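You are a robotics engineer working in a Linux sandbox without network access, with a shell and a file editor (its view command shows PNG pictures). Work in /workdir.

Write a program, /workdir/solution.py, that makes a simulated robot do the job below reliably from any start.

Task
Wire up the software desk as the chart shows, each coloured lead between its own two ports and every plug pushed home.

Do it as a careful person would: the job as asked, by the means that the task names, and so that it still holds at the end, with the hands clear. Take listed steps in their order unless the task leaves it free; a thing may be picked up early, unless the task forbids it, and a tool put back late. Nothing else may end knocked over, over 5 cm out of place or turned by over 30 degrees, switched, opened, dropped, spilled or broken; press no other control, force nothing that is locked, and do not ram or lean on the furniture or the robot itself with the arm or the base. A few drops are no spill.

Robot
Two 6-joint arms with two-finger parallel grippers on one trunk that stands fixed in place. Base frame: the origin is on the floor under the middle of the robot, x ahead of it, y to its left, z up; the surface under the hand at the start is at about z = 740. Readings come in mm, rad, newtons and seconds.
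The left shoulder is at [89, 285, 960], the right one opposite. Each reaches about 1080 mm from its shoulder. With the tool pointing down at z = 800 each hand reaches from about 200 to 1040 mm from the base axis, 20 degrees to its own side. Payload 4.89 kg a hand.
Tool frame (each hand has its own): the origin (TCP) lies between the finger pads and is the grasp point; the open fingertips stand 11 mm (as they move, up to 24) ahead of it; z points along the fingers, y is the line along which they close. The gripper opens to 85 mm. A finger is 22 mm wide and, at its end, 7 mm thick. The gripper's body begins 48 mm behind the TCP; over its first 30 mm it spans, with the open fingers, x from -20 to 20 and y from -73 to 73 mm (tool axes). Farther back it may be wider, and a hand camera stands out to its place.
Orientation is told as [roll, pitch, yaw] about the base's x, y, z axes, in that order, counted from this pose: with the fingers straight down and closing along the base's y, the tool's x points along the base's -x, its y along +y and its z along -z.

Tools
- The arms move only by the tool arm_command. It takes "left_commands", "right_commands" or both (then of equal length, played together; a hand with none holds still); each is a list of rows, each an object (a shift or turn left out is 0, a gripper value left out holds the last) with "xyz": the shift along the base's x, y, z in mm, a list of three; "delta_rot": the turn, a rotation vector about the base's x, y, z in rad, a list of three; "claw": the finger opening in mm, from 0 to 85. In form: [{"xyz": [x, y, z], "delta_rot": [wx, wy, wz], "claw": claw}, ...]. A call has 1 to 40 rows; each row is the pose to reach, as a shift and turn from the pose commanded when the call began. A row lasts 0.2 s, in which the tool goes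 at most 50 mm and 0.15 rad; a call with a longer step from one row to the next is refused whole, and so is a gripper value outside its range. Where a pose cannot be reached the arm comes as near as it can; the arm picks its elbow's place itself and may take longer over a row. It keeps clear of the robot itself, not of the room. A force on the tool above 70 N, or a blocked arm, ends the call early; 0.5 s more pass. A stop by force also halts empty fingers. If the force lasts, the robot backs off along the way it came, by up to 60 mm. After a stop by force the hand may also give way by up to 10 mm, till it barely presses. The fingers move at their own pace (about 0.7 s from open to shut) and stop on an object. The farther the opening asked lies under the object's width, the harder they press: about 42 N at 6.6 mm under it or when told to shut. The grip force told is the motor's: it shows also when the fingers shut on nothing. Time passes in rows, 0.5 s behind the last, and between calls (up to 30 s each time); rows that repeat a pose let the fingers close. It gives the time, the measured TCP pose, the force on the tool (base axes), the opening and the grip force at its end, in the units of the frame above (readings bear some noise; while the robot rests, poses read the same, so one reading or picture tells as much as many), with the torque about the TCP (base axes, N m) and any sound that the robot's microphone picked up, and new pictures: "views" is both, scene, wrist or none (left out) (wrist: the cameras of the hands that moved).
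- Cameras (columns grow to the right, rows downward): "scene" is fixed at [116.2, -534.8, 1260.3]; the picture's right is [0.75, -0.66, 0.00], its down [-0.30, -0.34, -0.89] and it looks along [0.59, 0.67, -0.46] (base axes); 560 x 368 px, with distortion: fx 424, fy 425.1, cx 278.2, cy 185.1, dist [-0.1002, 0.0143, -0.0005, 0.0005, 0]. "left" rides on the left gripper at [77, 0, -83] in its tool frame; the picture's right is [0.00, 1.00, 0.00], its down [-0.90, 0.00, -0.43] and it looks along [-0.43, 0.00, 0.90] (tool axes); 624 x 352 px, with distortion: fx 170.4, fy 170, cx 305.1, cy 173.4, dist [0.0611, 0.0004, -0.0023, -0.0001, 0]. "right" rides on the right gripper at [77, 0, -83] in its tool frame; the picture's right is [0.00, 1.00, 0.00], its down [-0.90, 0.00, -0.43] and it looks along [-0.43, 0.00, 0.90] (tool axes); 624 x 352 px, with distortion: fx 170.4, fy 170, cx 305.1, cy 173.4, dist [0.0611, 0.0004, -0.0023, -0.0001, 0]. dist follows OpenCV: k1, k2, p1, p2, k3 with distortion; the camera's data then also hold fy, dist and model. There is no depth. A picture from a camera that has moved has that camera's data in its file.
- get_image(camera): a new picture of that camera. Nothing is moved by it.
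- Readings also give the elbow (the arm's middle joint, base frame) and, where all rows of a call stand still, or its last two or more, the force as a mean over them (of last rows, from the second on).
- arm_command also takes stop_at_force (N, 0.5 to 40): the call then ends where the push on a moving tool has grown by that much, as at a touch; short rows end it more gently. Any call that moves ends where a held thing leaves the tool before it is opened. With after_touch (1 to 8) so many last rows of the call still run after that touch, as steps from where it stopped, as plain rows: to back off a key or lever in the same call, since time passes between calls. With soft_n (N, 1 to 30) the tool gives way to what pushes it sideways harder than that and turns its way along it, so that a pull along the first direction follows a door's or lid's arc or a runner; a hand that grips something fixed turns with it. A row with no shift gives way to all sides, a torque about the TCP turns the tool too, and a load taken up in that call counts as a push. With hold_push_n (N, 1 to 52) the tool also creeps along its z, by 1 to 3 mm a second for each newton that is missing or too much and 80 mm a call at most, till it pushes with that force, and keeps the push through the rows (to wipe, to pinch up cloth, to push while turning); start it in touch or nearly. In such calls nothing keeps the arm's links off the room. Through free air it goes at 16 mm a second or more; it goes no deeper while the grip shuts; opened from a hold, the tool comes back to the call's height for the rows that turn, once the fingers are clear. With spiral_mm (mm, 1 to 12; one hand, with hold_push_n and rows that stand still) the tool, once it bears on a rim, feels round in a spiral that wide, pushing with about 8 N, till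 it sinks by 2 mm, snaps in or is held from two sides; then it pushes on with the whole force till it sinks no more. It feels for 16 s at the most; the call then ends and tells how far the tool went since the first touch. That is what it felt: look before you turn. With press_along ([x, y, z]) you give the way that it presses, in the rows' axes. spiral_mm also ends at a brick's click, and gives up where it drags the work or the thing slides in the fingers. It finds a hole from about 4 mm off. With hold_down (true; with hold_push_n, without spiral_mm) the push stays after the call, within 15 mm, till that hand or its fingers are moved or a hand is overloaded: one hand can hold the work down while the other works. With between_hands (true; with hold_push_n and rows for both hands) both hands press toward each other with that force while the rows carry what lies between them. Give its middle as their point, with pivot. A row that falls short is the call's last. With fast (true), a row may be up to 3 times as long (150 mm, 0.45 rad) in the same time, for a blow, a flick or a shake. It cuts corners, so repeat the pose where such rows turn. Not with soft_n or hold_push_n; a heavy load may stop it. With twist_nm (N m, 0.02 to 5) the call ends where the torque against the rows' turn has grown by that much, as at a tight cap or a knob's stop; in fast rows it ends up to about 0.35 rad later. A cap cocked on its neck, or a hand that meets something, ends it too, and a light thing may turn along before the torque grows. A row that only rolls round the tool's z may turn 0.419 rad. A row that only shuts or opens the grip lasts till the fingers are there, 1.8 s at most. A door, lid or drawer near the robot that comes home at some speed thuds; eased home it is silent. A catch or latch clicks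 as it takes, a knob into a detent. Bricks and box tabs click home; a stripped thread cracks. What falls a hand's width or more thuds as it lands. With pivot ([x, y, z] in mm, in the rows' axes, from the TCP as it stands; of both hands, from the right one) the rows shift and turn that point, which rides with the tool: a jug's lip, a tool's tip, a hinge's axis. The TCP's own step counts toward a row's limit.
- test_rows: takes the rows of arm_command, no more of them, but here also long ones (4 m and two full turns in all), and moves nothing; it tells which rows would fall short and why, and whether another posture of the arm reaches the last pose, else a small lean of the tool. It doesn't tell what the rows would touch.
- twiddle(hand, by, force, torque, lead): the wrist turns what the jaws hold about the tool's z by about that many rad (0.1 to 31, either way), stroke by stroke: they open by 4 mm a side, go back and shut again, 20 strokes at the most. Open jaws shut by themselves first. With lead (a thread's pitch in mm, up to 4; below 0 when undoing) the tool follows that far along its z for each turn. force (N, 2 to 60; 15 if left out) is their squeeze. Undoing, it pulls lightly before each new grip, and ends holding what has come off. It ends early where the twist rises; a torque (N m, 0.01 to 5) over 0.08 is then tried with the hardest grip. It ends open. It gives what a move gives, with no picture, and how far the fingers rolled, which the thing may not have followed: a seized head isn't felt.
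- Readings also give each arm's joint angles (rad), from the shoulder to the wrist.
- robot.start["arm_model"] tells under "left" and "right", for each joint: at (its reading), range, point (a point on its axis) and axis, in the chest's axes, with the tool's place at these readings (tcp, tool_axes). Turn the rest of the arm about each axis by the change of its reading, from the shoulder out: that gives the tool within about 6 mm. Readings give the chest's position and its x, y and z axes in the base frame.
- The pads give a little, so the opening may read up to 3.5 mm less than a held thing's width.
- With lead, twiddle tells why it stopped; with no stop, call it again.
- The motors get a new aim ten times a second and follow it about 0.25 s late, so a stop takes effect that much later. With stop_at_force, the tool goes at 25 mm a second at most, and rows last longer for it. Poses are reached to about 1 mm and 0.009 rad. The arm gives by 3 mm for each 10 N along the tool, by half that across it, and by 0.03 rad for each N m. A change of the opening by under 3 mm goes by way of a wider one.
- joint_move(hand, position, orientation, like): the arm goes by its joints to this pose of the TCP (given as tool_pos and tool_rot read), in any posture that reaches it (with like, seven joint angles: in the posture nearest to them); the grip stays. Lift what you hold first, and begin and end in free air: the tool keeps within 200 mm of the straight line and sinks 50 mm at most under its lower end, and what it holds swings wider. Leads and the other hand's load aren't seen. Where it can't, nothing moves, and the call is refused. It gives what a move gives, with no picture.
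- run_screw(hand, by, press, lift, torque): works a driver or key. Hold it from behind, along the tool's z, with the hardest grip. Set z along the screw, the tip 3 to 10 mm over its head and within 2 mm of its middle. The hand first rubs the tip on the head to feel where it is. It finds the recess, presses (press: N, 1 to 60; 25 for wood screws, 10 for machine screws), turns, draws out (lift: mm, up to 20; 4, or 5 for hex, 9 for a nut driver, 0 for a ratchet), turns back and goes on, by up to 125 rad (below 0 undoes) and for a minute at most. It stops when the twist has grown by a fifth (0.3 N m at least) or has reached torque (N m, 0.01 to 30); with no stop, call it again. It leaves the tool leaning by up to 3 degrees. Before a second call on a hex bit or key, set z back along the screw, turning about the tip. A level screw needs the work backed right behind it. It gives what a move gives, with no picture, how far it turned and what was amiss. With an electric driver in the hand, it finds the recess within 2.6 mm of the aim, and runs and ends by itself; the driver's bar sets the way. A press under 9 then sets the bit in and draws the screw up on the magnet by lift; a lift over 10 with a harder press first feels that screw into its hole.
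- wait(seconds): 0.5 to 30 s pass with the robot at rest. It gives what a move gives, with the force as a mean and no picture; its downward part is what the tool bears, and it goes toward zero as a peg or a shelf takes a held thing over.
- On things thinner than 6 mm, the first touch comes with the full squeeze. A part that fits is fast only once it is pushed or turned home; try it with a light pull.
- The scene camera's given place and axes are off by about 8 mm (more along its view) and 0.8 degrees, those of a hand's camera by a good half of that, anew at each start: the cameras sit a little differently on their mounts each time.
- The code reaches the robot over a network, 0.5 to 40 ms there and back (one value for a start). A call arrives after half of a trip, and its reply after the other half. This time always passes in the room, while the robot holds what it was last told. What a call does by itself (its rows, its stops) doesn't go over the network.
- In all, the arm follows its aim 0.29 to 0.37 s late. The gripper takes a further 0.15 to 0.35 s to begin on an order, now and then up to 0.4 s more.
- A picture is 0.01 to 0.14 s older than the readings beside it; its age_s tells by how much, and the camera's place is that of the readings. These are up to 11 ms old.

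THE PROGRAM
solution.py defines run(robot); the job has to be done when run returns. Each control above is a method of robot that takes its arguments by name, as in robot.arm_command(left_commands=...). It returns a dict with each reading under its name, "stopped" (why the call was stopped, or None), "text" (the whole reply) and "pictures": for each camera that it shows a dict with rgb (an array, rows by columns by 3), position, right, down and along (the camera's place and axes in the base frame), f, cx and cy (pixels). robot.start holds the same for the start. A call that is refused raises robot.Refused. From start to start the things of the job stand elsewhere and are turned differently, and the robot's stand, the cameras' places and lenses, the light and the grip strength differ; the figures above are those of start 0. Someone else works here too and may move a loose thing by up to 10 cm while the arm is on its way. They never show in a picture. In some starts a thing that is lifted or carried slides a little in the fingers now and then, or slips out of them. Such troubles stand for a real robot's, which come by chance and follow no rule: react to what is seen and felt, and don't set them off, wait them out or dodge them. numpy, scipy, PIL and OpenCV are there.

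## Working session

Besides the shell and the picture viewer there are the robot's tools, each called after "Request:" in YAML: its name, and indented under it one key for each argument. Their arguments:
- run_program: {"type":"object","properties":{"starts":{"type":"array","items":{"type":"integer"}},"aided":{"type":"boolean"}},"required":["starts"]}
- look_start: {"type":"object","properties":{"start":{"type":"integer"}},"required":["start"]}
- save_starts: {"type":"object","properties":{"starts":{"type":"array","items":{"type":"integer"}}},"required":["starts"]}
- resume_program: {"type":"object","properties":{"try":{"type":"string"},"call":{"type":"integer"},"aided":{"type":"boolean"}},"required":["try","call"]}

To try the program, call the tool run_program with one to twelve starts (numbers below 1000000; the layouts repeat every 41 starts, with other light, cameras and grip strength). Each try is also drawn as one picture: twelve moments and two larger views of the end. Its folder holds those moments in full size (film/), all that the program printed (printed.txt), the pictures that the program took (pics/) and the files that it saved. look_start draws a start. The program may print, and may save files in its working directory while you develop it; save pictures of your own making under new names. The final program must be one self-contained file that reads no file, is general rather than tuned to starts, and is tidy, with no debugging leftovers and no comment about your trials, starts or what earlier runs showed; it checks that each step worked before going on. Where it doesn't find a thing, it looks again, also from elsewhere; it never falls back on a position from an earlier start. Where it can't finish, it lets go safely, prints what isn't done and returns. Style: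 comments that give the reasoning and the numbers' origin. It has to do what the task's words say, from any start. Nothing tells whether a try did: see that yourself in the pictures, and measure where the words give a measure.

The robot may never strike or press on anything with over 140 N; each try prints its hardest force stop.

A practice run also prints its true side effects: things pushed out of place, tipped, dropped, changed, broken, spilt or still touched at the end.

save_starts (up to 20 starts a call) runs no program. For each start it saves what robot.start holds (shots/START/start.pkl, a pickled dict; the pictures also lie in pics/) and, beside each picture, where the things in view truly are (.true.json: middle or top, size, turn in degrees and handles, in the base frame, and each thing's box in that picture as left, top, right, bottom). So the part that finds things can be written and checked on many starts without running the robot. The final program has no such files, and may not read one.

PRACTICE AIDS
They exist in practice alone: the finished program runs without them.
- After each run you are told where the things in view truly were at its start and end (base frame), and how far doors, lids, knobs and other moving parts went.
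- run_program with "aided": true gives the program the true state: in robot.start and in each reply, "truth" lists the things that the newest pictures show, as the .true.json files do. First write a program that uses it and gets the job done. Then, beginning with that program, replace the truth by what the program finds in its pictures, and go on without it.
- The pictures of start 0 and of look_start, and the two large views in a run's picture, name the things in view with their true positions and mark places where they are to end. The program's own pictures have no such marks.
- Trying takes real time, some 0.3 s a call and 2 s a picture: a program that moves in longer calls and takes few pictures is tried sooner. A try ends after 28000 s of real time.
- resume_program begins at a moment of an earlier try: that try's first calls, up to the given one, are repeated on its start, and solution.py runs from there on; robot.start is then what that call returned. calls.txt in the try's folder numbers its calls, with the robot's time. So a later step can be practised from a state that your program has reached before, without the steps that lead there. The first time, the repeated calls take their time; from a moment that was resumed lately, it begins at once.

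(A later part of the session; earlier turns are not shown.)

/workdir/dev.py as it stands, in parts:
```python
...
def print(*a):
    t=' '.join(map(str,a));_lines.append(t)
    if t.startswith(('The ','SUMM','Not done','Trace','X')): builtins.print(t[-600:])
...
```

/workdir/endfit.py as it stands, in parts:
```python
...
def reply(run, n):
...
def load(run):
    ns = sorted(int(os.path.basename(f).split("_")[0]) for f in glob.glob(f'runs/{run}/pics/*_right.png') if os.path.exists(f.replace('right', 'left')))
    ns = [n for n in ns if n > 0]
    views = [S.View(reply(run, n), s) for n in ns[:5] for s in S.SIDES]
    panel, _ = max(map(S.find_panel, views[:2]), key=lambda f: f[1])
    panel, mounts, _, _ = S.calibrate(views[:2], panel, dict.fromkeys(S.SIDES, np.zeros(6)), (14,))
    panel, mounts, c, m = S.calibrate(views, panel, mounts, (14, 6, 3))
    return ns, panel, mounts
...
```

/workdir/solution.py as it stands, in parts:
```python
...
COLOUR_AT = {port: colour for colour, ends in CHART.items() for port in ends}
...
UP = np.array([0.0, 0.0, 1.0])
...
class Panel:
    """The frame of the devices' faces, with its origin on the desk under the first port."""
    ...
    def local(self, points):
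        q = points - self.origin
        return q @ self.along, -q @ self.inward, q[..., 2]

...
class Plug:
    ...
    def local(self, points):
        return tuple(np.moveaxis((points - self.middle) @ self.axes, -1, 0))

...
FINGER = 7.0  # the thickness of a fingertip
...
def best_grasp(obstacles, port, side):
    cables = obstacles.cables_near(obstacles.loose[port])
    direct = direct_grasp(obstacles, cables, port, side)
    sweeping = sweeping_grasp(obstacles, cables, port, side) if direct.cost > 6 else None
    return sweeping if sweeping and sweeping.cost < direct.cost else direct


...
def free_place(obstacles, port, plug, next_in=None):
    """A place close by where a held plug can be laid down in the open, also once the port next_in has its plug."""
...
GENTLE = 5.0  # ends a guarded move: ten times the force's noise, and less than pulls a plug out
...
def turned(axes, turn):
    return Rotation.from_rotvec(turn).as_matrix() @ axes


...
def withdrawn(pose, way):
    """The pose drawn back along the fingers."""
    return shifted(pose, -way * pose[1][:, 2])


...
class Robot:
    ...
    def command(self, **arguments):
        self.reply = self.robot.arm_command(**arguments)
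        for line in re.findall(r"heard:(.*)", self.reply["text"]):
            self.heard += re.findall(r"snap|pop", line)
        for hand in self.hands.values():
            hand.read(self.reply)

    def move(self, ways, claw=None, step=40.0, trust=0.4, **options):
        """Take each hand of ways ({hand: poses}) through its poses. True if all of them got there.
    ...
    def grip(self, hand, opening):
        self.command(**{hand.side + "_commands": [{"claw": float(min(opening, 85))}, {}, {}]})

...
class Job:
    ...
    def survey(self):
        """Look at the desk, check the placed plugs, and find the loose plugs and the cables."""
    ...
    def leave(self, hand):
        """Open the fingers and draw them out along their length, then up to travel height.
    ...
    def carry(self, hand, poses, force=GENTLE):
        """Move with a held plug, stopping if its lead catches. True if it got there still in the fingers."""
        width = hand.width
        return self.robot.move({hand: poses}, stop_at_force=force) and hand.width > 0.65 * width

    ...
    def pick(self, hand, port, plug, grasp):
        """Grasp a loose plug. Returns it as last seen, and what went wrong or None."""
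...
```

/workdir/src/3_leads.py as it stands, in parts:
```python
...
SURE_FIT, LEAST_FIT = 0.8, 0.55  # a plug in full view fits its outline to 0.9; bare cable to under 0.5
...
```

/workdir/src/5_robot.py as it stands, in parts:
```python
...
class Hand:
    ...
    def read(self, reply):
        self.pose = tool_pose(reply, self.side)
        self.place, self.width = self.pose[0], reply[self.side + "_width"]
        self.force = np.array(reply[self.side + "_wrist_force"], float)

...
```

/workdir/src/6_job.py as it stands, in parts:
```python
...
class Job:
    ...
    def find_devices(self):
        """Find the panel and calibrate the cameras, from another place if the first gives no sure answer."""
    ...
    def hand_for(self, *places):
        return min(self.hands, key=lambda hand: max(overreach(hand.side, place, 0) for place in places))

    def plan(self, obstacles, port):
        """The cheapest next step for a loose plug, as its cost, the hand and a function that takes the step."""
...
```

View /workdir/v/a.png

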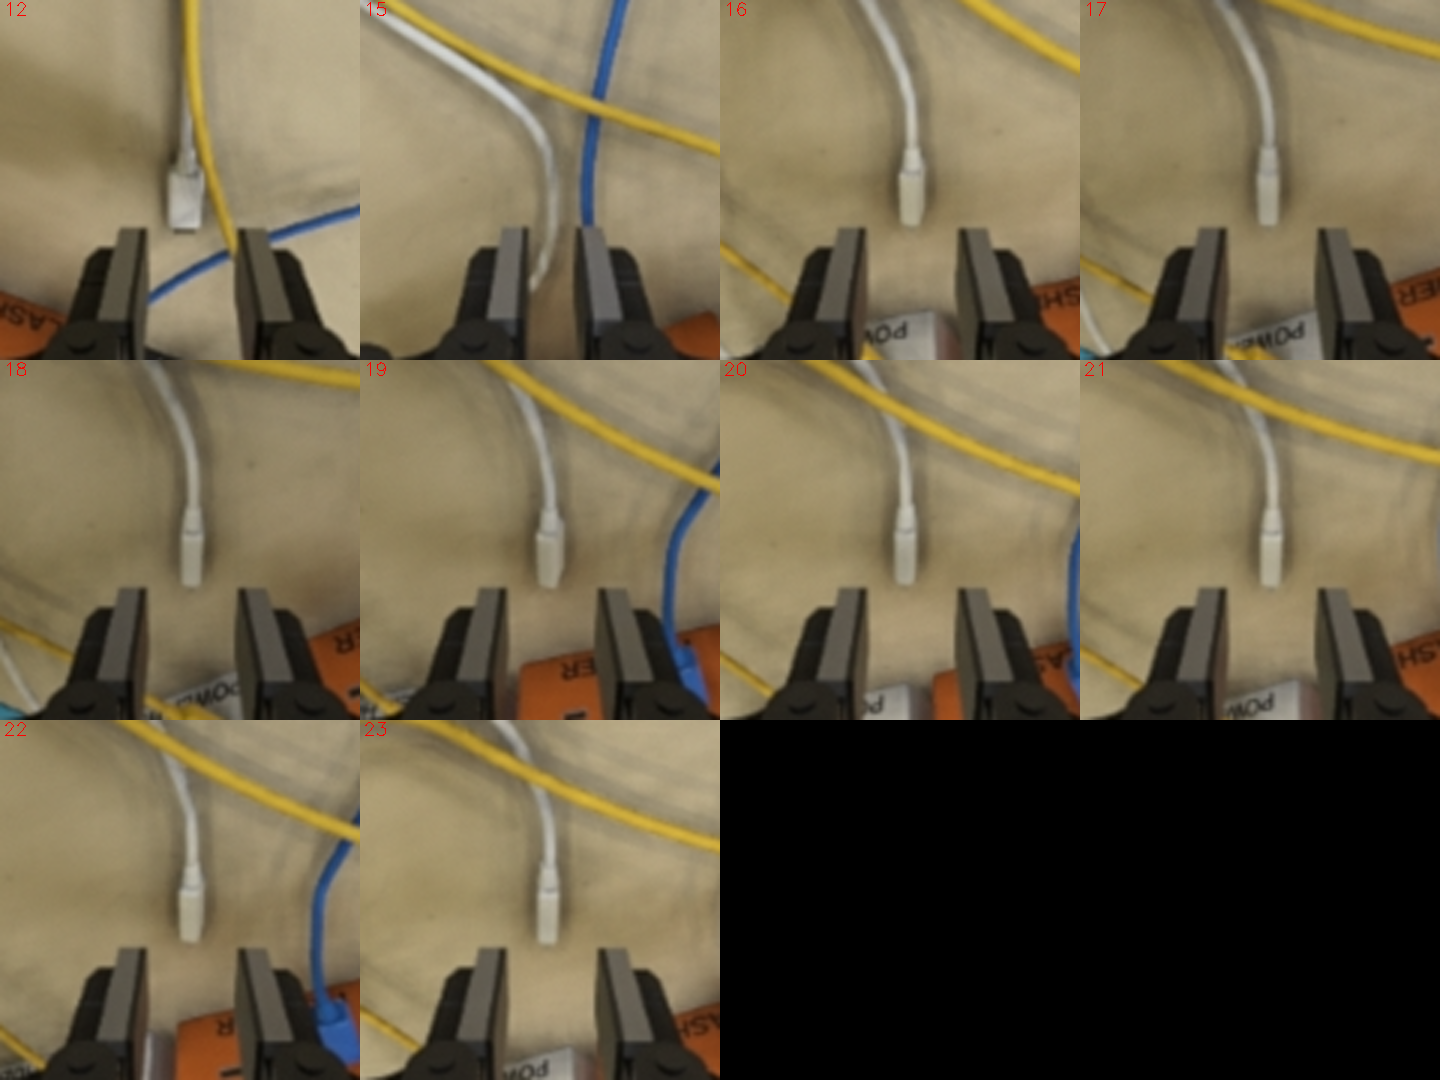

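```bash
cd /workdir && cat build.sh; echo ------; cat exp.py; echo ------; cat inj.py; echo -----; sed -n 225,300p runs/027_start33/calls.txt | tr '\n' ';' | cut -c1-2500; tail -2 runs/027_start33/calls.txt
```

```text
#!/bin/sh
cd /workdir; cat src/[1-6]*.py > solution.py; [ "$1" = final ] || cat dev.py $1 >> solution.py; python -m py_compile solution.py && wc -l solution.py
------
def _run(robot):
    j=Job(robot); j.find_devices()
    rng=np.random.default_rng(int(abs(robot.start['left_tool_pos'][0])*10))
    def measure(tag):
        views=j.desk_views(SURVEY); j.check_placed(views)
        t=[]
        for port in sorted(j.placed):
            home=seated_plug(j.panel,port); p=refit(views,home)
            t.append('%d:(y%.0f d%.0f a%.1f)'%(port,np.degrees(p.yaw-home.yaw),np.degrees(p.dip),home.local(p.middle)[0]))
        print('X',tag,' '.join(t),'askew',sorted(j.askew),'latched',sorted(j.latched),'pops',j.robot.heard.count('pop'))
    ins=Job.insert
    def bent(s,hand,plug,port,ready):
        r=ins(s,hand,plug,port,ready)
        if r and not s.presses[port]:
            a=rng.choice([12,12,-12]); b=rng.choice([0,6,-6])
            s.robot.move({hand:[swung(hand.pose,s.panel.port(port),np.radians(a)*s.panel.along+np.radians(b)*UP)]},stop_at_force=8)
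            print('X bent',port,a,b,s.robot.reply['stopped'],s.robot.heard[-1:])
        return r
    Job.insert=bent
    for k in range(4):
        ob=j.survey()
        plans={p:j.plan(ob,p) for p in (9,10,11,7,6,8) if p in ob.loose}
        plans={p:v for p,v in plans.items() if v[0]<6}
        if not plans: break
        p=next(iter(plans)); _,hand,step=plans[p]; step(); j.leave(hand)
    Job.insert=ins
    measure('before')
    for rep in range(2):
        for port in (sorted(j.askew) if rep else sorted(j.placed)):
            hand=j.hand_for(j.panel.port(port)); r=j.press_home(hand,port); w=hand.width; j.leave(hand)
            print('X press',port,r,w)
        measure('after')
        if not j.askew: break
------

# practice only: exercise the recovery steps
_ch=Job.choose
def _choose(j,ob):
    if not hasattr(j,'done_inj'): j.done_inj=set(); j.rng=np.random.default_rng(int(abs(j.panel.pose[1])*1000)); j.inj=None
    n=len(j.latched); j.inj=None
    if n>=3 and 'press' not in j.done_inj:
        j.done_inj.add('press'); p=int(j.rng.choice(sorted(j.latched))); j.latched.discard(p); print('  INJ press',p)
    elif n>=5 and 'unplug' not in j.done_inj:
        j.done_inj.add('unplug'); p=int(j.rng.choice(sorted(j.latched))); print('  INJ unplug',p)
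        hand=j.hand_for(j.panel.port(p)); return p,hand,partial(j.unplug,hand,ob,p,-1)
    elif n>=6 and 'slide' not in j.done_inj: j.inj='slide'
    elif n>=8 and 'drop' not in j.done_inj: j.inj='drop'
    return _ch(j,ob)
Job.choose=_choose
_ins=Job.insert
def _insert(j,hand,plug,port,ready):
    if j.inj=='slide':
        j.done_inj.add('slide'); j.inj=None
        off=j.rng.uniform(-4,4)*j.panel.inward-j.rng.uniform(2,6)*UP; print('  INJ slide',port,off.round(1)); ready=shifted(ready,off)
    if j.inj=='drop':
        j.done_inj.add('drop'); j.inj=None; print('  INJ drop',port)
        j.robot.grip(hand,30); j.robot.grip(hand,0)
    return _ins(j,hand,plug,port,ready)
Job.insert=_insert
-----
225 909.0 s arm_command;226 911.7 s arm_command;227 912.7 s arm_command;228 915.6 s arm_command;229 917.5 s arm_command;230 919.1 s arm_command;231 920.8 s arm_command;232 924.2 s arm_command;233 930.0 s arm_command;234 932.3 s arm_command;235 933.4 s arm_command;236 934.5 s arm_command;237 935.5 s arm_command;238 941.4 s arm_command;239 943.0 s arm_command;240 948.0 s arm_command;241 951.2 s arm_command;242 953.4 s arm_command;243 955.3 s arm_command;244 966.3 s arm_command;245 968.0 s arm_command;246 970.6 s arm_command;247 972.7 s arm_command;248 974.6 s arm_command;249 978.0 s arm_command;250 982.7 s arm_command;251 985.0 s arm_command;252 986.1 s arm_command;253 992.4 s arm_command;254 994.0 s arm_command;255 999.0 s arm_command;256 1002.2 s arm_command;257 1004.3 s arm_command;258 1006.2 s arm_command;259 1016.5 s arm_command;260 1018.4 s arm_command;261 1021.0 s arm_command;262 1023.1 s arm_command;263 1024.8 s arm_command;264 1030.1 s arm_command;265 1032.0 s arm_command;266 1037.8 s arm_command;267 1040.3 s arm_command;268 1042.4 s arm_command;269 1044.4 s arm_command;270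 1053.5 s arm_command;271 1055.4 s arm_command;272 1058.2 s arm_command;273 1060.3 s arm_command;274 1061.9 s arm_command;275 1065.2 s arm_command;276 1068.7 s arm_command;277 1071.5 s arm_command;278 1073.2 s arm_command;279 1079.5 s arm_command;280 1082.0 s arm_command;281 1084.1 s arm_command;282 1086.0 s arm_command;283 1095.0 s arm_command;284 1096.8 s arm_command;285 1099.5 s arm_command;286 1100.6 s arm_command;287 1102.7 s arm_command;288 1104.5 s arm_command;289 1108.2 s arm_command;290 1112.1 s arm_command;291 1115.0 s arm_command;292 1116.8 s arm_command;293 1118.6 s arm_command;294 1119.7 s arm_command;295 1124.7 s arm_command;296 1127.2 s arm_command;297 1129.2 s arm_command;298 1131.2 s arm_command;299 1140.0 s arm_command;300 1141.9 s arm_command;
1062 3405.6 s arm_command
1063 3413.5 s arm_command
```

```bash
cd /workdir && cat src/2_panel.py; cat calls.py; cat ed.py
```

```text
# ---------------------------------------------------------------------------------------------------
# Finding the devices and calibrating the hand cameras
# ---------------------------------------------------------------------------------------------------
FINGER_ROW = 196  # below this row of a hand camera's picture the gripper itself comes into view
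PORT_SCALE = 4  # samples per mm when a port is matched


class View:
    """A hand camera's picture and the place it was taken from."""

    def __init__(self, reply, side):
        self.side, self.picture = side, reply["pictures"][side]
        self.rgb = np.asarray(self.picture["rgb"])
        # The axes are told rounded, so they are made orthonormal again.
        a, _, b = np.linalg.svd(np.array([self.picture[name] for name in ("right", "down", "along")], float).T)
        self.told_axes = a @ b
        place, axes = tool_pose(reply, side)
        self.told_place = place + axes @ CAMERA_AT
        self.mount(np.zeros(6))

    def mount(self, error):
        """Correct the camera's pose by the shift and turn of its mount, both in its own axes."""
        self.place = self.told_place + self.told_axes @ error[:3]
        self.axes = self.told_axes @ Rotation.from_rotvec(error[3:]).as_matrix()
        return self

    def project(self, points):
        q = (points - self.place) @ self.axes
        depth = np.maximum(q[..., 2], 1.0)
        x, y = np.clip(q[..., 0] / depth, -4, 4), np.clip(q[..., 1] / depth, -4, 4)
        k1, k2, p1, p2, k3 = self.picture["dist"]
        r2 = x * x + y * y
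        radial = 1 + r2 * (k1 + r2 * (k2 + r2 * k3))
        column = self.picture["f"] * (x * radial + 2 * p1 * x * y + p2 * (r2 + 2 * x * x)) + self.picture["cx"]
        row = self.picture["fy"] * (y * radial + p1 * (r2 + 2 * y * y) + 2 * p2 * x * y) + self.picture["cy"]
        return np.stack([column, row], -1)

    def rays(self):
        """The line of sight of every pixel, in the base frame."""
        rows, columns = self.rgb.shape[:2]
        pixels = np.stack(np.meshgrid(np.arange(columns), np.arange(rows)), -1).astype(np.float32)
        p = self.picture
        lens = np.array([[p["f"], 0, p["cx"]], [0, p["fy"], p["cy"]], [0, 0, 1]])
        flat = cv2.undistortPoints(pixels.reshape(-1, 1, 2), lens, np.array(p["dist"], float))
        return np.dstack([flat.reshape(rows, columns, 2), np.ones((rows, columns))]) @ self.axes.T

    def sample(self, points, images, how=cv2.INTER_LINEAR):
        """What each of the images holds at a grid of points; 0 outside the picture."""
        pixels = self.project(points).astype(np.float32)
        return [cv2.remap(image, pixels, None, how) for image in images]

    def shows(self, points, rows=FINGER_ROW):
        column, row = np.moveaxis(self.project(points), -1, 0)
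        return (column > 1) & (column < self.rgb.shape[1] - 2) & (row > 1) & (row < rows)


class Panel:
    """The frame of the devices' faces, with its origin on the desk under the first port."""

    def __init__(self, x, y, desk_z, yaw):
        self.pose = np.array([x, y, desk_z, yaw], float)
        self.origin, self.desk_z, self.yaw = self.pose[:3], desk_z, yaw
        self.inward, self.along = heading(yaw), heading(yaw - np.pi / 2)

    def point(self, u, out, height):
        u, out, height = (np.asarray(a, float)[..., None] for a in np.broadcast_arrays(u, out, height))
        return self.origin + u * self.along - out * self.inward + height * UP

    def local(self, points):
        q = points - self.origin
        return q @ self.along, -q @ self.inward, q[..., 2]

    def port(self, port):
        return self.point(PORT_U[port], 0, PORT_HEIGHT)

    def camera_pose(self, u, out, height, yaw=0.0, tilt=0.0):
        """The tool pose that puts the hand's camera at this place; yaw and tilt in degrees."""
        axes = attitude(self.yaw + np.radians(yaw), np.radians(tilt))
        return self.point(u, out, height) - axes @ CAMERA_AT, axes


def front_picture(u, height):
    """How the row of devices looks from the front."""
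    picture = np.zeros(u.shape + (3,), np.float32) + np.float32((110, 100, 80))  # shade in the gaps
    for left, right, _, colour in DEVICES:
        picture[(u > left) & (u < right)] = colour
    for _, at, _, hole, disc in PORTS:
        if disc:
            picture[np.hypot(u - at, height - PORT_HEIGHT) < 9] = disc
        picture[(abs(u - at) < hole[0] / 2) & (abs(height - PORT_HEIGHT) < hole[-1] / 2)] = BLACK
    picture[height < 0] = WOOD
    return cv2.GaussianBlur(picture, (0, 0), 1.0)


def find_panel(view):
    """Try upright planes at many distances and turns, and slide the front picture along each.

    Returns the best panel, good to about 10 mm, and its correlation.
    """
    def search(distances, yaws, step):
        u, height = np.meshgrid(np.arange(-30, 606, step), np.arange(54, -19, -step))
        model = front_picture(u, height)
        wide_u, wide_height = np.meshgrid(np.arange(-540, 540, step), height[:, 0])
        image = cv2.GaussianBlur(view.rgb.astype(np.float32), (0, 0), step / 4)
        best = (-1.0, distances[0], yaws[0], 0.0)
        for x, yaw in product(distances, yaws):
            points = Panel(x, 0, DESK_Z, yaw).point(wide_u, 0, wide_height)
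            (strip,), shown = view.sample(points, [image]), view.shows(points, len(image))
            if shown.mean() > 0.2:
                strip[~shown] = strip[shown].mean(0)
                score = cv2.matchTemplate(strip, model, cv2.TM_CCOEFF_NORMED)[0]
                best = max(best, (score.max(), x, yaw, wide_u[0, score.argmax()] - u[0, 0]))
        return best

    _, x, yaw, _ = search(np.arange(650, 1050, 12), np.radians(np.arange(-24, 25, 3)), 6.0)
    score, x, yaw, shift = search(x + np.arange(-12, 13, 3), yaw + np.radians(np.arange(-3, 4)), 3.0)
    return Panel(*Panel(x, 0, DESK_Z, yaw).point(shift, 0, 0), yaw), score


def port_picture(port):
    """How an empty port looks from the front: a dark hole in a thin metal rim."""
    _, _, face, hole, disc = PORTS[port]
    half = (11, 11) if disc else (hole[0] / 2 + 4, hole[-1] / 2 + 4)
    u, height = np.meshgrid(*[np.arange(-int(a * PORT_SCALE), int(a * PORT_SCALE) + 1) / PORT_SCALE for a in half])
    if len(hole) == 1:
        outside = np.hypot(u, height) - hole[0] / 2
    else:
        outside = np.maximum(abs(u) - hole[0] / 2, abs(height) - hole[1] / 2)
    picture = np.zeros(u.shape + (3,), np.float32) + np.float32(face)
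    if disc:
        picture[np.hypot(u, height) < 9] = disc
    picture[outside < 0.9] = (140, 138, 130)
    picture[outside < 0] = (45, 42, 36)
    return cv2.GaussianBlur(picture, (0, 0), 0.4 * PORT_SCALE)


def find_port(view, panel, port, reach):
    """The pixel of a port's middle, looked for within reach of where it is expected, or None."""
    ray = panel.port(port) - view.place
    too_oblique = abs(ray @ panel.along) > 1.2 * (ray @ panel.inward)
    if too_oblique or not view.shows(panel.point(PORT_U[port] + np.array([-12, 12]), 0, PORT_HEIGHT + 8)).all():
        return None
    model = port_picture(port)
    half_height, half_u = (n // 2 + reach * PORT_SCALE for n in model.shape[:2])
    u, height = np.meshgrid(*[np.arange(-n, n + 1) / PORT_SCALE for n in (half_u, half_height)])
    patch, = view.sample(panel.point(PORT_U[port] + u, 0, PORT_HEIGHT + height), [view.rgb], cv2.INTER_CUBIC)
    score = cv2.matchTemplate(patch.astype(np.float32), model, cv2.TM_CCOEFF_NORMED)
    i, j = np.unravel_index(score.argmax(), score.shape)
    if score[i, j] < 0.6 or min(i, j) == 0 or max(i, j) == len(score) - 1:
        return None

    def summit(a, b, c):  # of the parabola through three neighbouring scores
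        return 0.5 * (a - c) / min(a - 2 * b + c, -1e-9)

    du = (j + summit(*score[i, j - 1:j + 2])) / PORT_SCALE - reach
    dh = (i + summit(*score[i - 1:i + 2, j])) / PORT_SCALE - reach
    return view.project(panel.point(PORT_U[port] + du, 0, PORT_HEIGHT + dh))


def calibrate(views, panel, mounts, reaches):
    """Fit the panel's pose and both cameras' mounts to the ports in the views, once for each reach.

    Returns them, the number of sightings of the camera with the fewest, and the median miss in pixels.
    """
    # The stated errors of a hand camera (about 4 mm, 0.008 rad) and the stated height of the desk act as
    # priors, weighed against the 0.15 px to which a port is located.
    spread = np.tile([4, 4, 4, 0.008, 0.008, 0.008], len(SIDES))
    for reach in reaches:
        sightings = []
        for view in views:
            found = {port: find_port(view.mount(mounts[view.side]), panel, port, reach) for port in COLOUR_AT}
            found = {port: pixel for port, pixel in found.items() if pixel is not None}
            if found:
                sightings.append((view, PORT_U[list(found)], np.array(list(found.values()))))
        if not sightings:
            return panel, mounts, 0, np.inf

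        def misses(x):
            trial, errors = Panel(*x[:4]), dict(zip(SIDES, x[4:].reshape(-1, 6)))
            pixels = [(view.mount(errors[view.side]).project(trial.point(u, 0, PORT_HEIGHT)) - seen).ravel()
                      for view, u, seen in sightings]
            return np.concatenate(pixels + [0.15 * x[4:] / spread, [0.15 * (x[2] - DESK_Z) / 0.3]])

        fit = least_squares(misses, np.concatenate([panel.pose] + [mounts[side] for side in SIDES]),
                            loss="soft_l1", f_scale=0.2, x_scale="jac")
        panel, mounts = Panel(*fit.x[:4]), dict(zip(SIDES, fit.x[4:].reshape(-1, 6)))
    counts = [sum(len(u) for view, u, _ in sightings if view.side == side) for side in SIDES]
    return panel, mounts, min(counts), np.median(np.hypot(*fit.fun[:2 * sum(counts)].reshape(-1, 2).T))


exec(open('lib.py').read())
log,P,m,rounds=load(sys.argv[1]);side=sys.argv[2]
for n in eval(sys.argv[3]):
    r=log[n-1];a=r['args'];rows=a.get(side+'_commands',[])
    print(n,'t%d'%r['clock'],np.round(P.local(np.array(r[side+'_tool_pos'])),1),np.round(np.degrees(r[side+'_tool_rot'])),'w',r[side+'_width'],'g',r[side+'_grasp_force'],'F',r[side+'_wrist_force'],len(rows),'rows',{k:v for k,v in a.items() if 'commands' not in k},[x['claw'] for x in rows if 'claw' in x],(r['stopped'] or '')[:50], re.findall('heard:.*',r['text']))
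def sub(path, a, b, n=1):
    s=open(path).read()
    assert s.count(a)>=1, (path,a)
    assert n!=1 or s.count(a)==1, (path,a,s.count(a))
    open(path,'w').write(s.replace(a,b))
F,PA,L,P,R,J=['src/1_facts.py','src/2_panel.py','src/3_leads.py','src/4_plan.py','src/5_robot.py','src/6_job.py']
```

```bash
cd /workdir && cp solution.py old/solution_027_final.py && python - <<'EOF'
import pickle, numpy as np
groups,pose,m=pickle.load(open('/tmp/r33.pkl','rb'))
head=f'''
def setup(robot):
    j=Job(robot); j.panel=Panel(*{pose.tolist()}); j.mounts={{"left":np.array({m['left'].tolist()}),"right":np.array({m['right'].tolist()})}}
    j.placed=set(COLOUR_AT)-{{9}}; j.latched=set(j.placed)
    return j
def tell(j,tag):
    ob=j.survey(); p=ob.loose.get(9)
    print('X',tag,sorted(set(COLOUR_AT)-j.placed),p and ('EDGE' if p.on_edge else 'flat',np.round(j.panel.local(p.middle),1),round(np.degrees(p.yaw)),round(np.degrees(p.dip)),round(p.fit,2)))
    return ob
'''
open('e33head.py','w').write(head)
EOF
cat e33head.py > e33.py; cat >> e33.py <<'EOF'
def rolled(j,ob,deg,lift_extra=0):
    hand=j.hands[1]; port=9
    grasp=best_grasp(ob,port,'right')
    plug,trouble=j.pick(hand,port,ob.loose[port],grasp)
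    print('X pick',trouble,hand.width,plug.on_edge)
    if not trouble:
        held=hand.pose
        j.carry(hand,[withdrawn(held,50)])
        place=free_place(ob,port,plug); roll=np.radians(abs(deg))
        turn = (place.yaw - plug.yaw) * UP
        lift = 1 + plug.height / 2 * (np.cos(roll) - 1) + (plug.width / 2 + 13 + FINGER) * np.sin(roll)
        arm, axes = turned(held[0] - plug.middle, turn), turned(held[1], turn)
        lean=np.radians(deg)*place.ahead
        pose=(place.middle + lift * UP + turned(arm, lean), turned(axes, lean))
        above = np.append(pose[0][:2], max(hand.place[2], pose[0][2] + 15))
        j.carry(hand, [(above, axes), (above, pose[1])], 2 * GENTLE)
        j.robot.move({hand: [pose]}, step=4, stop_at_force=GENTLE,views='both')
        print('X down',j.robot.reply['stopped'],j.robot.reply['right_ft_torque'],np.round(hand.place-pose[0],1))
        j.robot.grip(hand,hand.width+26)
        j.robot.command(right_commands=[{}],views='both')
        j.robot.grip(hand,hand.width)
    j.leave(hand)
def _run(robot):
    j=setup(robot); ob=tell(j,'start')
    for deg in (50,-50,50,-50):
        if 9 not in ob.loose: break
        rolled(j,ob,deg); ob=tell(j,deg)
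EOF
./build.sh e33.py
```

```text
1758 solution.py
```

Request:
resume_program:
  try: "027_start33"
  call: 279
  aided: true

```text
start 33: the program ran to its end; ended at 1201 s after 46 calls; force stops 0; side effects: none; picture: runs/028_start33/film.png
truly, at the start (base frame, mm): red patch lead middle [681.0, 238.0, 743.0]; red banana plug middle [804.0, 233.0, 745.0], turned -98.0 degrees; red banana plug middle [798.0, 189.0, 745.0], turned -98.0 degrees; black patch lead middle [654.0, 430.0, 743.0]; black banana plug middle [777.0, 396.0, 745.0], turned -121.0 degrees; black banana plug middle [755.0, 359.0, 745.0], turned -121.0 degrees; blue patch lead middle [658.0, 114.0, 743.0]; blue network plug middle [779.0, 92.0, 745.0], turned -111.0 degrees; blue network plug middle [764.0, 51.0, 745.0], turned -111.0 degrees; green patch lead middle [611.0, 199.0, 742.0]; green audio plug middle [735.0, 194.0, 744.0], turned -103.0 degrees; green audio plug middle [726.0, 151.0, 744.0], turned -103.0 degrees; yellow patch lead middle [678.0, -120.0, 742.0]; yellow barrel plug middle [801.0, -106.0, 745.0], turned -102.0 degrees; yellow usb plug middle [792.0, -149.0, 744.0], turned -102.0 degrees; white patch lead middle [596.0, -27.0, 742.0]
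truly, at the end (base frame, mm): red patch lead middle [697.0, 311.0, 755.0]; red banana plug middle [822.0, 387.0, 772.0], turned -90.0 degrees; red banana plug middle [793.0, 203.0, 747.0], turned -93.0 degrees; black patch lead middle [703.0, 281.0, 755.0]; black banana plug middle [822.0, 341.0, 772.0], turned -90.0 degrees; black banana plug middle [822.0, 229.0, 772.0], turned -90.0 degrees; blue patch lead middle [715.0, 80.0, 757.0]; blue network plug middle [823.0, 185.0, 772.0], turned -90.0 degrees; blue network plug middle [822.0, -30.0, 771.0], turned -89.0 degrees; green patch lead middle [703.0, 96.0, 756.0]; green audio plug middle [820.0, 141.0, 772.0], turned -89.0 degrees; green audio plug middle [823.0, 79.0, 772.0], turned -89.0 degrees; yellow patch lead middle [711.0, -68.0, 756.0]; yellow barrel plug middle [821.0, 34.0, 772.0], turned -88.0 degrees; yellow usb plug middle [820.0, -143.0, 772.0], turned -90.0 degrees; white patch lead middle [719.0, -139.0, 757.0]
X start [2, 9] ('flat', array([449.3, 140.9,  23.2]), 9, 0, 0.0)
X pick the fingers closed on 0.1 mm 0.1 False
X 50 [2, 9] ('flat', array([457. ,   7.7,   6.5]), 46, 0, np.float64(0.79))
X pick something was in the fingers' way 22.3 False
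X -50 [2, 9] ('flat', array([456.5,   7.2,   6.3]), 46, 0, np.float64(0.79))
X pick something was in the fingers' way 22.4 False
X 50 [2, 9] ('flat', array([457.7,   7.8,   6.2]), 46, 0, np.float64(0.8))
X pick something was in the fingers' way 23.0 False
X -50 [2, 9] ('flat', array([457. ,   7.7,   6.6]), 46, 0, np.float64(0.8))
SUMMARY seated 10 tries {} tows 0 pops 0 clock 1200 real 171 cpu 36
```

```bash
cd /workdir && cat > eroll.py <<'EOF'
def tell(j,tag,port=9):
    ob=j.survey(); p=ob.loose.get(port)
    print('X',tag,'#%d'%j.robot.robot.n,p and ('EDGE' if p.on_edge else 'flat',np.round(j.panel.local(p.middle),1),round(np.degrees(p.yaw)),round(np.degrees(p.dip)),round(float(p.fit),2)))
    return ob
def rolled(j,ob,deg,port=9):
    hand=j.hand_for(ob.loose[port].middle)
    grasp=best_grasp(ob,port,hand.side)
    plug,trouble=j.pick(hand,port,ob.loose[port],grasp)
    print('X pick',trouble,hand.width,plug.on_edge)
    if not trouble:
        held=hand.pose
        j.carry(hand,[withdrawn(held,50)])
        place=free_place(ob,port,plug); roll=np.radians(abs(deg))
        turn = (place.yaw - plug.yaw) * UP
        lift = 1 + plug.height / 2 * (np.cos(roll) - 1) + (plug.width / 2 + 13 + FINGER) * np.sin(roll)
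        arm, axes = turned(held[0] - plug.middle, turn), turned(held[1], turn)
        lean=np.radians(deg)*place.ahead
        pose=(place.middle + lift * UP + turned(arm, lean), turned(axes, lean))
        above = np.append(pose[0][:2], max(hand.place[2], pose[0][2] + 15))
        j.carry(hand, [(above, axes), (above, pose[1])], 2 * GENTLE)
        j.robot.move({hand: [pose]}, step=4, stop_at_force=GENTLE,views='wrist')
        print('X down #%d'%j.robot.robot.n,j.robot.reply['stopped'],np.round(hand.place-pose[0],1))
        w=hand.width
        j.robot.grip(hand,w+26)
        j.robot.command(**{hand.side+'_commands':[{}]},views='wrist')
        j.robot.move({hand:[withdrawn(hand.aim,30)]},step=15,views='wrist')
    j.leave(hand)
def _run(robot):
    j=Job(robot); j.find_devices()
    for port in (8,7,10,11):
        ob=j.survey()
        c,hand,step=j.plan(ob,port); print('X',port,step()); j.leave(hand)
    ob=tell(j,'start')
    sign=1 if int(abs(j.panel.pose[1])*1000)%2 else -1
    for deg in (35,50,60,60,-50,-50,50):
        if 9 not in ob.loose or ob.loose[9].fit<LEAST_FIT: break
        rolled(j,ob,sign*deg); ob=tell(j,sign*deg)
EOF
./build.sh eroll.py
```

```text
1759 solution.py
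```

Request:
run_program:
  starts: [74,115,156,197]
  aided: true

```text
start 74: the program ran to its end; ended at 606 s after 183 calls; force stops 0; side effects: none; picture: runs/029_start74/film.png
truly, at the start (base frame, mm): red patch lead middle [681.0, 238.0, 743.0]; red banana plug middle [804.0, 233.0, 745.0], turned -98.0 degrees; red banana plug middle [798.0, 189.0, 745.0], turned -98.0 degrees; black patch lead middle [654.0, 430.0, 743.0]; black banana plug middle [777.0, 396.0, 745.0], turned -121.0 degrees; black banana plug middle [755.0, 359.0, 745.0], turned -121.0 degrees; blue patch lead middle [658.0, 114.0, 743.0]; blue network plug middle [779.0, 92.0, 745.0], turned -111.0 degrees; blue network plug middle [764.0, 51.0, 745.0], turned -111.0 degrees; green patch lead middle [611.0, 199.0, 742.0]; green audio plug middle [735.0, 194.0, 744.0], turned -103.0 degrees; green audio plug middle [726.0, 151.0, 744.0], turned -103.0 degrees; yellow patch lead middle [678.0, -120.0, 742.0]; yellow barrel plug middle [801.0, -106.0, 745.0], turned -102.0 degrees; yellow usb plug middle [792.0, -149.0, 744.0], turned -102.0 degrees; white patch lead middle [596.0, -27.0, 742.0]
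truly, at the end (base frame, mm): red patch lead middle [681.0, 238.0, 743.0]; red banana plug middle [804.0, 233.0, 745.0], turned -98.0 degrees; red banana plug middle [798.0, 189.0, 745.0], turned -98.0 degrees; black patch lead middle [654.0, 430.0, 743.0]; black banana plug middle [777.0, 396.0, 745.0], turned -121.0 degrees; black banana plug middle [755.0, 359.0, 745.0], turned -121.0 degrees; blue patch lead middle [690.0, -22.0, 749.0]; blue network plug middle [771.0, 79.0, 745.0], turned -50.0 degrees; blue network plug middle [823.0, -30.0, 772.0], turned -90.0 degrees; green patch lead middle [611.0, 199.0, 742.0]; green audio plug middle [735.0, 194.0, 744.0], turned -103.0 degrees; green audio plug middle [726.0, 151.0, 744.0], turned -103.0 degrees; yellow patch lead middle [714.0, -76.0, 760.0]; yellow barrel plug middle [821.0, 35.0, 772.0], turned -89.0 degrees; yellow usb plug middle [820.0, -143.0, 772.0], turned -90.0 degrees; white patch lead middle [675.0, -125.0, 752.0]
X 8 None
X 7 None
X 10 None
X 11 None
X start #74 ('flat', array([395. ,  60.2,   3.8]), 28, -3, 0.89)
X pick None 12.0 False
X down #83 None [0.6 0.6 0.7]
X -35 #91 ('flat', array([452.5,  90.4,   4.4]), 2, 5, 0.91)
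X pick None 11.9 False
X down #102 None [ 0.3 -0.3 -1.2]
X -50 #110 ('flat', array([465.1,  96.8,   4.7]), -4, 7, 0.87)
X pick None 12.0 False
X down #119 None [-0.4  0.9  0.8]
X -60 #127 ('flat', array([449.3,  86.7,   6.7]), 4, 7, 0.9)
X pick None 12.0 False
X down #135 None [ 0.9  1.7 -0.7]
X -60 #143 ('flat', array([462.1,  92. ,   4.7]), -2, 7, 0.92)
X pick None 12.2 False
X down #151 None [-0.1  0.   1.2]
X 50 #159 ('flat', array([429.4,  88.4,   7.1]), 17, 3, 0.72)
X pick None 11.8 False
X down #173 None [-1.4 -1.3  0.6]
X 50 #183 ('flat', array([421. ,  97.3,   7.6]), 26, 18, 0.45)
SUMMARY seated 4 tries {} tows 0 pops 0 clock 605 real 1051 cpu 186

start 115: the program ran to its end; ended at 669 s after 201 calls; force stops 0; side effects: none; picture: runs/029_start115/film.png
truly, at the start (base frame, mm): red patch lead middle [681.0, 238.0, 743.0]; red banana plug middle [804.0, 233.0, 745.0], turned -98.0 degrees; red banana plug middle [798.0, 189.0, 745.0], turned -98.0 degrees; black patch lead middle [654.0, 430.0, 743.0]; black banana plug middle [777.0, 396.0, 745.0], turned -121.0 degrees; black banana plug middle [755.0, 359.0, 745.0], turned -121.0 degrees; blue patch lead middle [658.0, 114.0, 743.0]; blue network plug middle [779.0, 92.0, 745.0], turned -111.0 degrees; blue network plug middle [764.0, 51.0, 745.0], turned -111.0 degrees; green patch lead middle [611.0, 199.0, 742.0]; green audio plug middle [735.0, 194.0, 744.0], turned -103.0 degrees; green audio plug middle [726.0, 151.0, 744.0], turned -103.0 degrees; yellow patch lead middle [678.0, -120.0, 742.0]; yellow barrel plug middle [801.0, -106.0, 745.0], turned -102.0 degrees; yellow usb plug middle [792.0, -149.0, 744.0], turned -102.0 degrees; white patch lead middle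 [596.0, -27.0, 742.0]
truly, at the end (base frame, mm): red patch lead middle [681.0, 238.0, 743.0]; red banana plug middle [804.0, 233.0, 745.0], turned -98.0 degrees; red banana plug middle [798.0, 189.0, 745.0], turned -98.0 degrees; black patch lead middle [654.0, 430.0, 743.0]; black banana plug middle [777.0, 396.0, 745.0], turned -121.0 degrees; black banana plug middle [755.0, 359.0, 745.0], turned -121.0 degrees; blue patch lead middle [691.0, -9.0, 750.0]; blue network plug middle [781.0, 91.0, 745.0], turned -55.0 degrees; blue network plug middle [823.0, -30.0, 772.0], turned -90.0 degrees; green patch lead middle [611.0, 199.0, 742.0]; green audio plug middle [735.0, 194.0, 744.0], turned -103.0 degrees; green audio plug middle [726.0, 151.0, 744.0], turned -103.0 degrees; yellow patch lead middle [713.0, -73.0, 759.0]; yellow barrel plug middle [821.0, 35.0, 772.0], turned -90.0 degrees; yellow usb plug middle [820.0, -143.0, 772.0], turned -90.0 degrees; white patch lead middle [681.0, -89.0, 751.0]
X 8 None
X 7 None
X 10 None
X 11 None
X start #69 ('flat', array([359.7,  91.7,   3.2]), 30, 0, 0.89)
X pick None 12.2 False
X down #77 None [0.1 0.1 0.1]
X -35 #85 ('flat', array([373.6, 133.4,   3.2]), 36, 0, 0.9)
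X pick None 11.9 False
X down #101 None [-0.2  0.5 -0.8]
X -50 #109 ('flat', array([324.5, 151.1,   4.6]), 55, 6, 0.92)
X pick None 12.1 False
X down #120 None [ 0.9 -0.1 -0.7]
X -60 #128 ('flat', array([324.7, 140.4,   4.6]), 58, 7, 0.92)
X pick None 12.2 False
X down #137 None [ 0.4  0.6 -0.2]
X -60 #145 ('flat', array([310.4, 153.7,   4.3]), 67, 5, 0.92)
X pick None 11.8 False
X down #155 None [-2.6  2.2 10.8]
X 50 #165 ('flat', array([304.4, 154.3,   3.6]), 75, 2, 0.92)
X pick None 12.0 False
X down #174 None [-2.4  1.3  6.1]
X 50 #184 ('flat', array([300.9, 155.4,   3.7]), 79, 2, 0.92)
X pick None 12.1 False
X down #193 None [-0.2 -0.2  0.1]
X -50 #201 ('flat', array([303.4, 141.5,   3.8]), 72, 3, 0.92)
SUMMARY seated 4 tries {} tows 0 pops 0 clock 669 real 1055 cpu 198

start 156: the program ran to its end; ended at 652 s after 201 calls; force stops 0; side effects: none; picture: runs/029_start156/film.png
truly, at the start (base frame, mm): red patch lead middle [681.0, 238.0, 743.0]; red banana plug middle [804.0, 233.0, 745.0], turned -98.0 degrees; red banana plug middle [798.0, 189.0, 745.0], turned -98.0 degrees; black patch lead middle [654.0, 430.0, 743.0]; black banana plug middle [777.0, 396.0, 745.0], turned -121.0 degrees; black banana plug middle [755.0, 359.0, 745.0], turned -121.0 degrees; blue patch lead middle [658.0, 114.0, 743.0]; blue network plug middle [779.0, 92.0, 745.0], turned -111.0 degrees; blue network plug middle [764.0, 51.0, 745.0], turned -111.0 degrees; green patch lead middle [611.0, 199.0, 742.0]; green audio plug middle [735.0, 194.0, 744.0], turned -103.0 degrees; green audio plug middle [726.0, 151.0, 744.0], turned -103.0 degrees; yellow patch lead middle [678.0, -120.0, 742.0]; yellow barrel plug middle [801.0, -106.0,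 745.0], turned -102.0 degrees; yellow usb plug middle [792.0, -149.0, 744.0], turned -102.0 degrees; white patch lead middle [596.0, -27.0, 742.0]
truly, at the end (base frame, mm): red patch lead middle [681.0, 238.0, 743.0]; red banana plug middle [804.0, 233.0, 745.0], turned -98.0 degrees; red banana plug middle [798.0, 189.0, 745.0], turned -98.0 degrees; black patch lead middle [654.0, 430.0, 743.0]; black banana plug middle [777.0, 396.0, 745.0], turned -121.0 degrees; black banana plug middle [755.0, 359.0, 745.0], turned -121.0 degrees; blue patch lead middle [692.0, -34.0, 748.0]; blue network plug middle [764.0, 71.0, 745.0], turned -46.0 degrees; blue network plug middle [823.0, -30.0, 772.0], turned -90.0 degrees; green patch lead middle [611.0, 199.0, 742.0]; green audio plug middle [735.0, 194.0, 744.0], turned -103.0 degrees; green audio plug middle [726.0, 151.0, 744.0], turned -103.0 degrees; yellow patch lead middle [717.0, -81.0, 759.0]; yellow barrel plug middle [821.0, 35.0, 772.0], turned -90.0 degrees; yellow usb plug middle [820.0, -143.0, 772.0], turned -90.0 degrees; white patch lead middle [675.0, -141.0, 750.0]
X 8 None
X 7 None
X 10 None
X 11 None
X start #74 ('flat', array([401. ,  69. ,   3.2]), 29, 0, 0.82)
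X pick None 12.0 False
X down #85 None [-0.2 -0.4 -0.3]
X -35 #93 ('flat', array([460.5, 101.1,   7.1]), 6, 8, 0.86)
X pick None 11.9 False
X down #101 None [0.5 0.4 0.1]
X -50 #109 ('flat', array([469.2, 107.8,   7.3]), 1, 8, 0.86)
X pick None 12.1 False
X down #118 None [-0.  -0.4 -0.1]
X -60 #128 ('flat', array([476.6,  72.7,   4.9]), -5, 8, 0.92)
X pick None 11.9 False
X down #137 None [0.3 0.4 0.2]
X -60 #145 ('flat', array([480.4,  79.6,   4.9]), -8, 8, 0.91)
X pick None 12.3 False
X down #154 None [ 0.6 -0.6 -1.2]
X 50 #162 ('flat', array([438.5,  89.5,   5.1]), 16, 9, 0.87)
X pick None 11.6 False
X down #176 None [-0.7  0.7  0.8]
X 50 #184 ('flat', array([444.6,  80.7,   5.1]), 14, 9, 0.91)
X pick None 12.1 False
X down #193 None [-0.1 -0.6  0.9]
X -50 #201 ('flat', array([468.4,  88.1,   5.2]), 0, 9, 0.92)
SUMMARY seated 4 tries {} tows 0 pops 0 clock 651 real 1131 cpu 190

start 197: the program ran to its end; ended at 654 s after 182 calls; force stops 0; side effects: none; picture: runs/029_start197/film.png
truly, at the start (base frame, mm): red patch lead middle [681.0, 238.0, 743.0]; red banana plug middle [804.0, 233.0, 745.0], turned -98.0 degrees; red banana plug middle [798.0, 189.0, 745.0], turned -98.0 degrees; black patch lead middle [654.0, 430.0, 743.0]; black banana plug middle [777.0, 396.0, 745.0], turned -121.0 degrees; black banana plug middle [755.0, 359.0, 745.0], turned -121.0 degrees; blue patch lead middle [658.0, 114.0, 743.0]; blue network plug middle [779.0, 92.0, 745.0], turned -111.0 degrees; blue network plug middle [764.0, 51.0, 745.0], turned -111.0 degrees; green patch lead middle [611.0, 199.0, 742.0]; green audio plug middle [735.0, 194.0, 744.0], turned -103.0 degrees; green audio plug middle [726.0, 151.0, 744.0], turned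 -103.0 degrees; yellow patch lead middle [678.0, -120.0, 742.0]; yellow barrel plug middle [801.0, -106.0, 745.0], turned -102.0 degrees; yellow usb plug middle [792.0, -149.0, 744.0], turned -102.0 degrees; white patch lead middle [596.0, -27.0, 742.0]
truly, at the end (base frame, mm): red patch lead middle [681.0, 238.0, 743.0]; red banana plug middle [804.0, 233.0, 745.0], turned -98.0 degrees; red banana plug middle [798.0, 189.0, 745.0], turned -98.0 degrees; black patch lead middle [654.0, 430.0, 743.0]; black banana plug middle [777.0, 396.0, 745.0], turned -121.0 degrees; black banana plug middle [755.0, 359.0, 745.0], turned -121.0 degrees; blue patch lead middle [690.0, -25.0, 749.0]; blue network plug middle [770.0, 78.0, 745.0], turned -47.0 degrees; blue network plug middle [823.0, -30.0, 772.0], turned -90.0 degrees; green patch lead middle [611.0, 199.0, 742.0]; green audio plug middle [735.0, 194.0, 744.0], turned -103.0 degrees; green audio plug middle [726.0, 151.0, 744.0], turned -103.0 degrees; yellow patch lead middle [716.0, -79.0, 758.0]; yellow barrel plug middle [821.0, 35.0, 772.0], turned -90.0 degrees; yellow usb plug middle [820.0, -143.0, 771.0], turned -90.0 degrees; white patch lead middle [686.0, -130.0, 751.0]
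X 8 None
X 7 None
X 10 None
X 11 None
X start #73 ('flat', array([400.5,  65.7,   3.9]), 29, -3, 0.85)
X pick None 11.9 False
X down #84 None [0.2 0.6 0.3]
X 35 #92 ('flat', array([433. ,  93.8,   7.1]), 16, 9, 0.72)
X pick None 12.0 False
X down #105 None [-1.   0.  -0.3]
X 50 #113 ('flat', array([430.7,  99.2,   9.5]), 22, 16, 0.64)
X pick None 12.3 False
X down #125 None [-0.4  0.6  1.1]
X 60 #133 ('flat', array([453. ,  72.3,   7.9]), 45, -10, 0.6)
X pick it no longer lay where it was seen 17.5 False
X 60 #140 ('EDGE', array([451.1,  72.5,   9.9]), 15, 19, 0.71)
X pick None 12.0 False
X down #149 None [-1.5  0.5  0.4]
X -50 #157 ('flat', array([461.7,  89. ,   9.4]), 0, 24, 0.91)
X pick None 12.2 False
X down #165 None [ 0.   0.  -0.6]
X -50 #173 ('flat', array([457.8,  79.1,   8.8]), 45, -15, 0.6)
X pick it no longer lay where it was seen 18.4 False
X 50 #182 ('flat', array([456.2,  78. ,   9.8]), 5, 25, 0.92)
SUMMARY seated 3 tries {} tows 0 pops 1 clock 654 real 1121 cpu 232
```

```bash
cd /workdir && python - <<'EOF'
s=open('eroll.py').read()
s=s.replace("        lean=np.radians(deg)*place.ahead\n","        lift=max(lift,72*np.sin(roll)-92*np.cos(roll))\n        lean=np.radians(deg)*place.ahead\n")
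s=s[:s.index('def _run')]+'''def _run(robot):
    j=Job(robot); j.find_devices()
    for port in (11,):
        ob=j.survey()
        c,hand,step=j.plan(ob,port); print('X',port,step()); j.leave(hand)
    ob=tell(j,'start')
    sign=1 if int(abs(j.panel.pose[1])*1000)%2 else -1
    todo=[85,85,95]; edge=False
    while todo:
        deg=todo.pop(0)
        if 9 not in ob.loose or ob.loose[9].fit<LEAST_FIT: break
        rolled(j,ob,sign*deg); ob=tell(j,sign*deg)
        if 9 in ob.loose and ob.loose[9].on_edge and not edge: edge=True; todo=[50,50,-50,-50]
        elif edge and not ob.loose[9].on_edge: break
'''
open('eroll2.py','w').write(s)
EOF
./build.sh eroll2.py
```

```text
1764 solution.py
```

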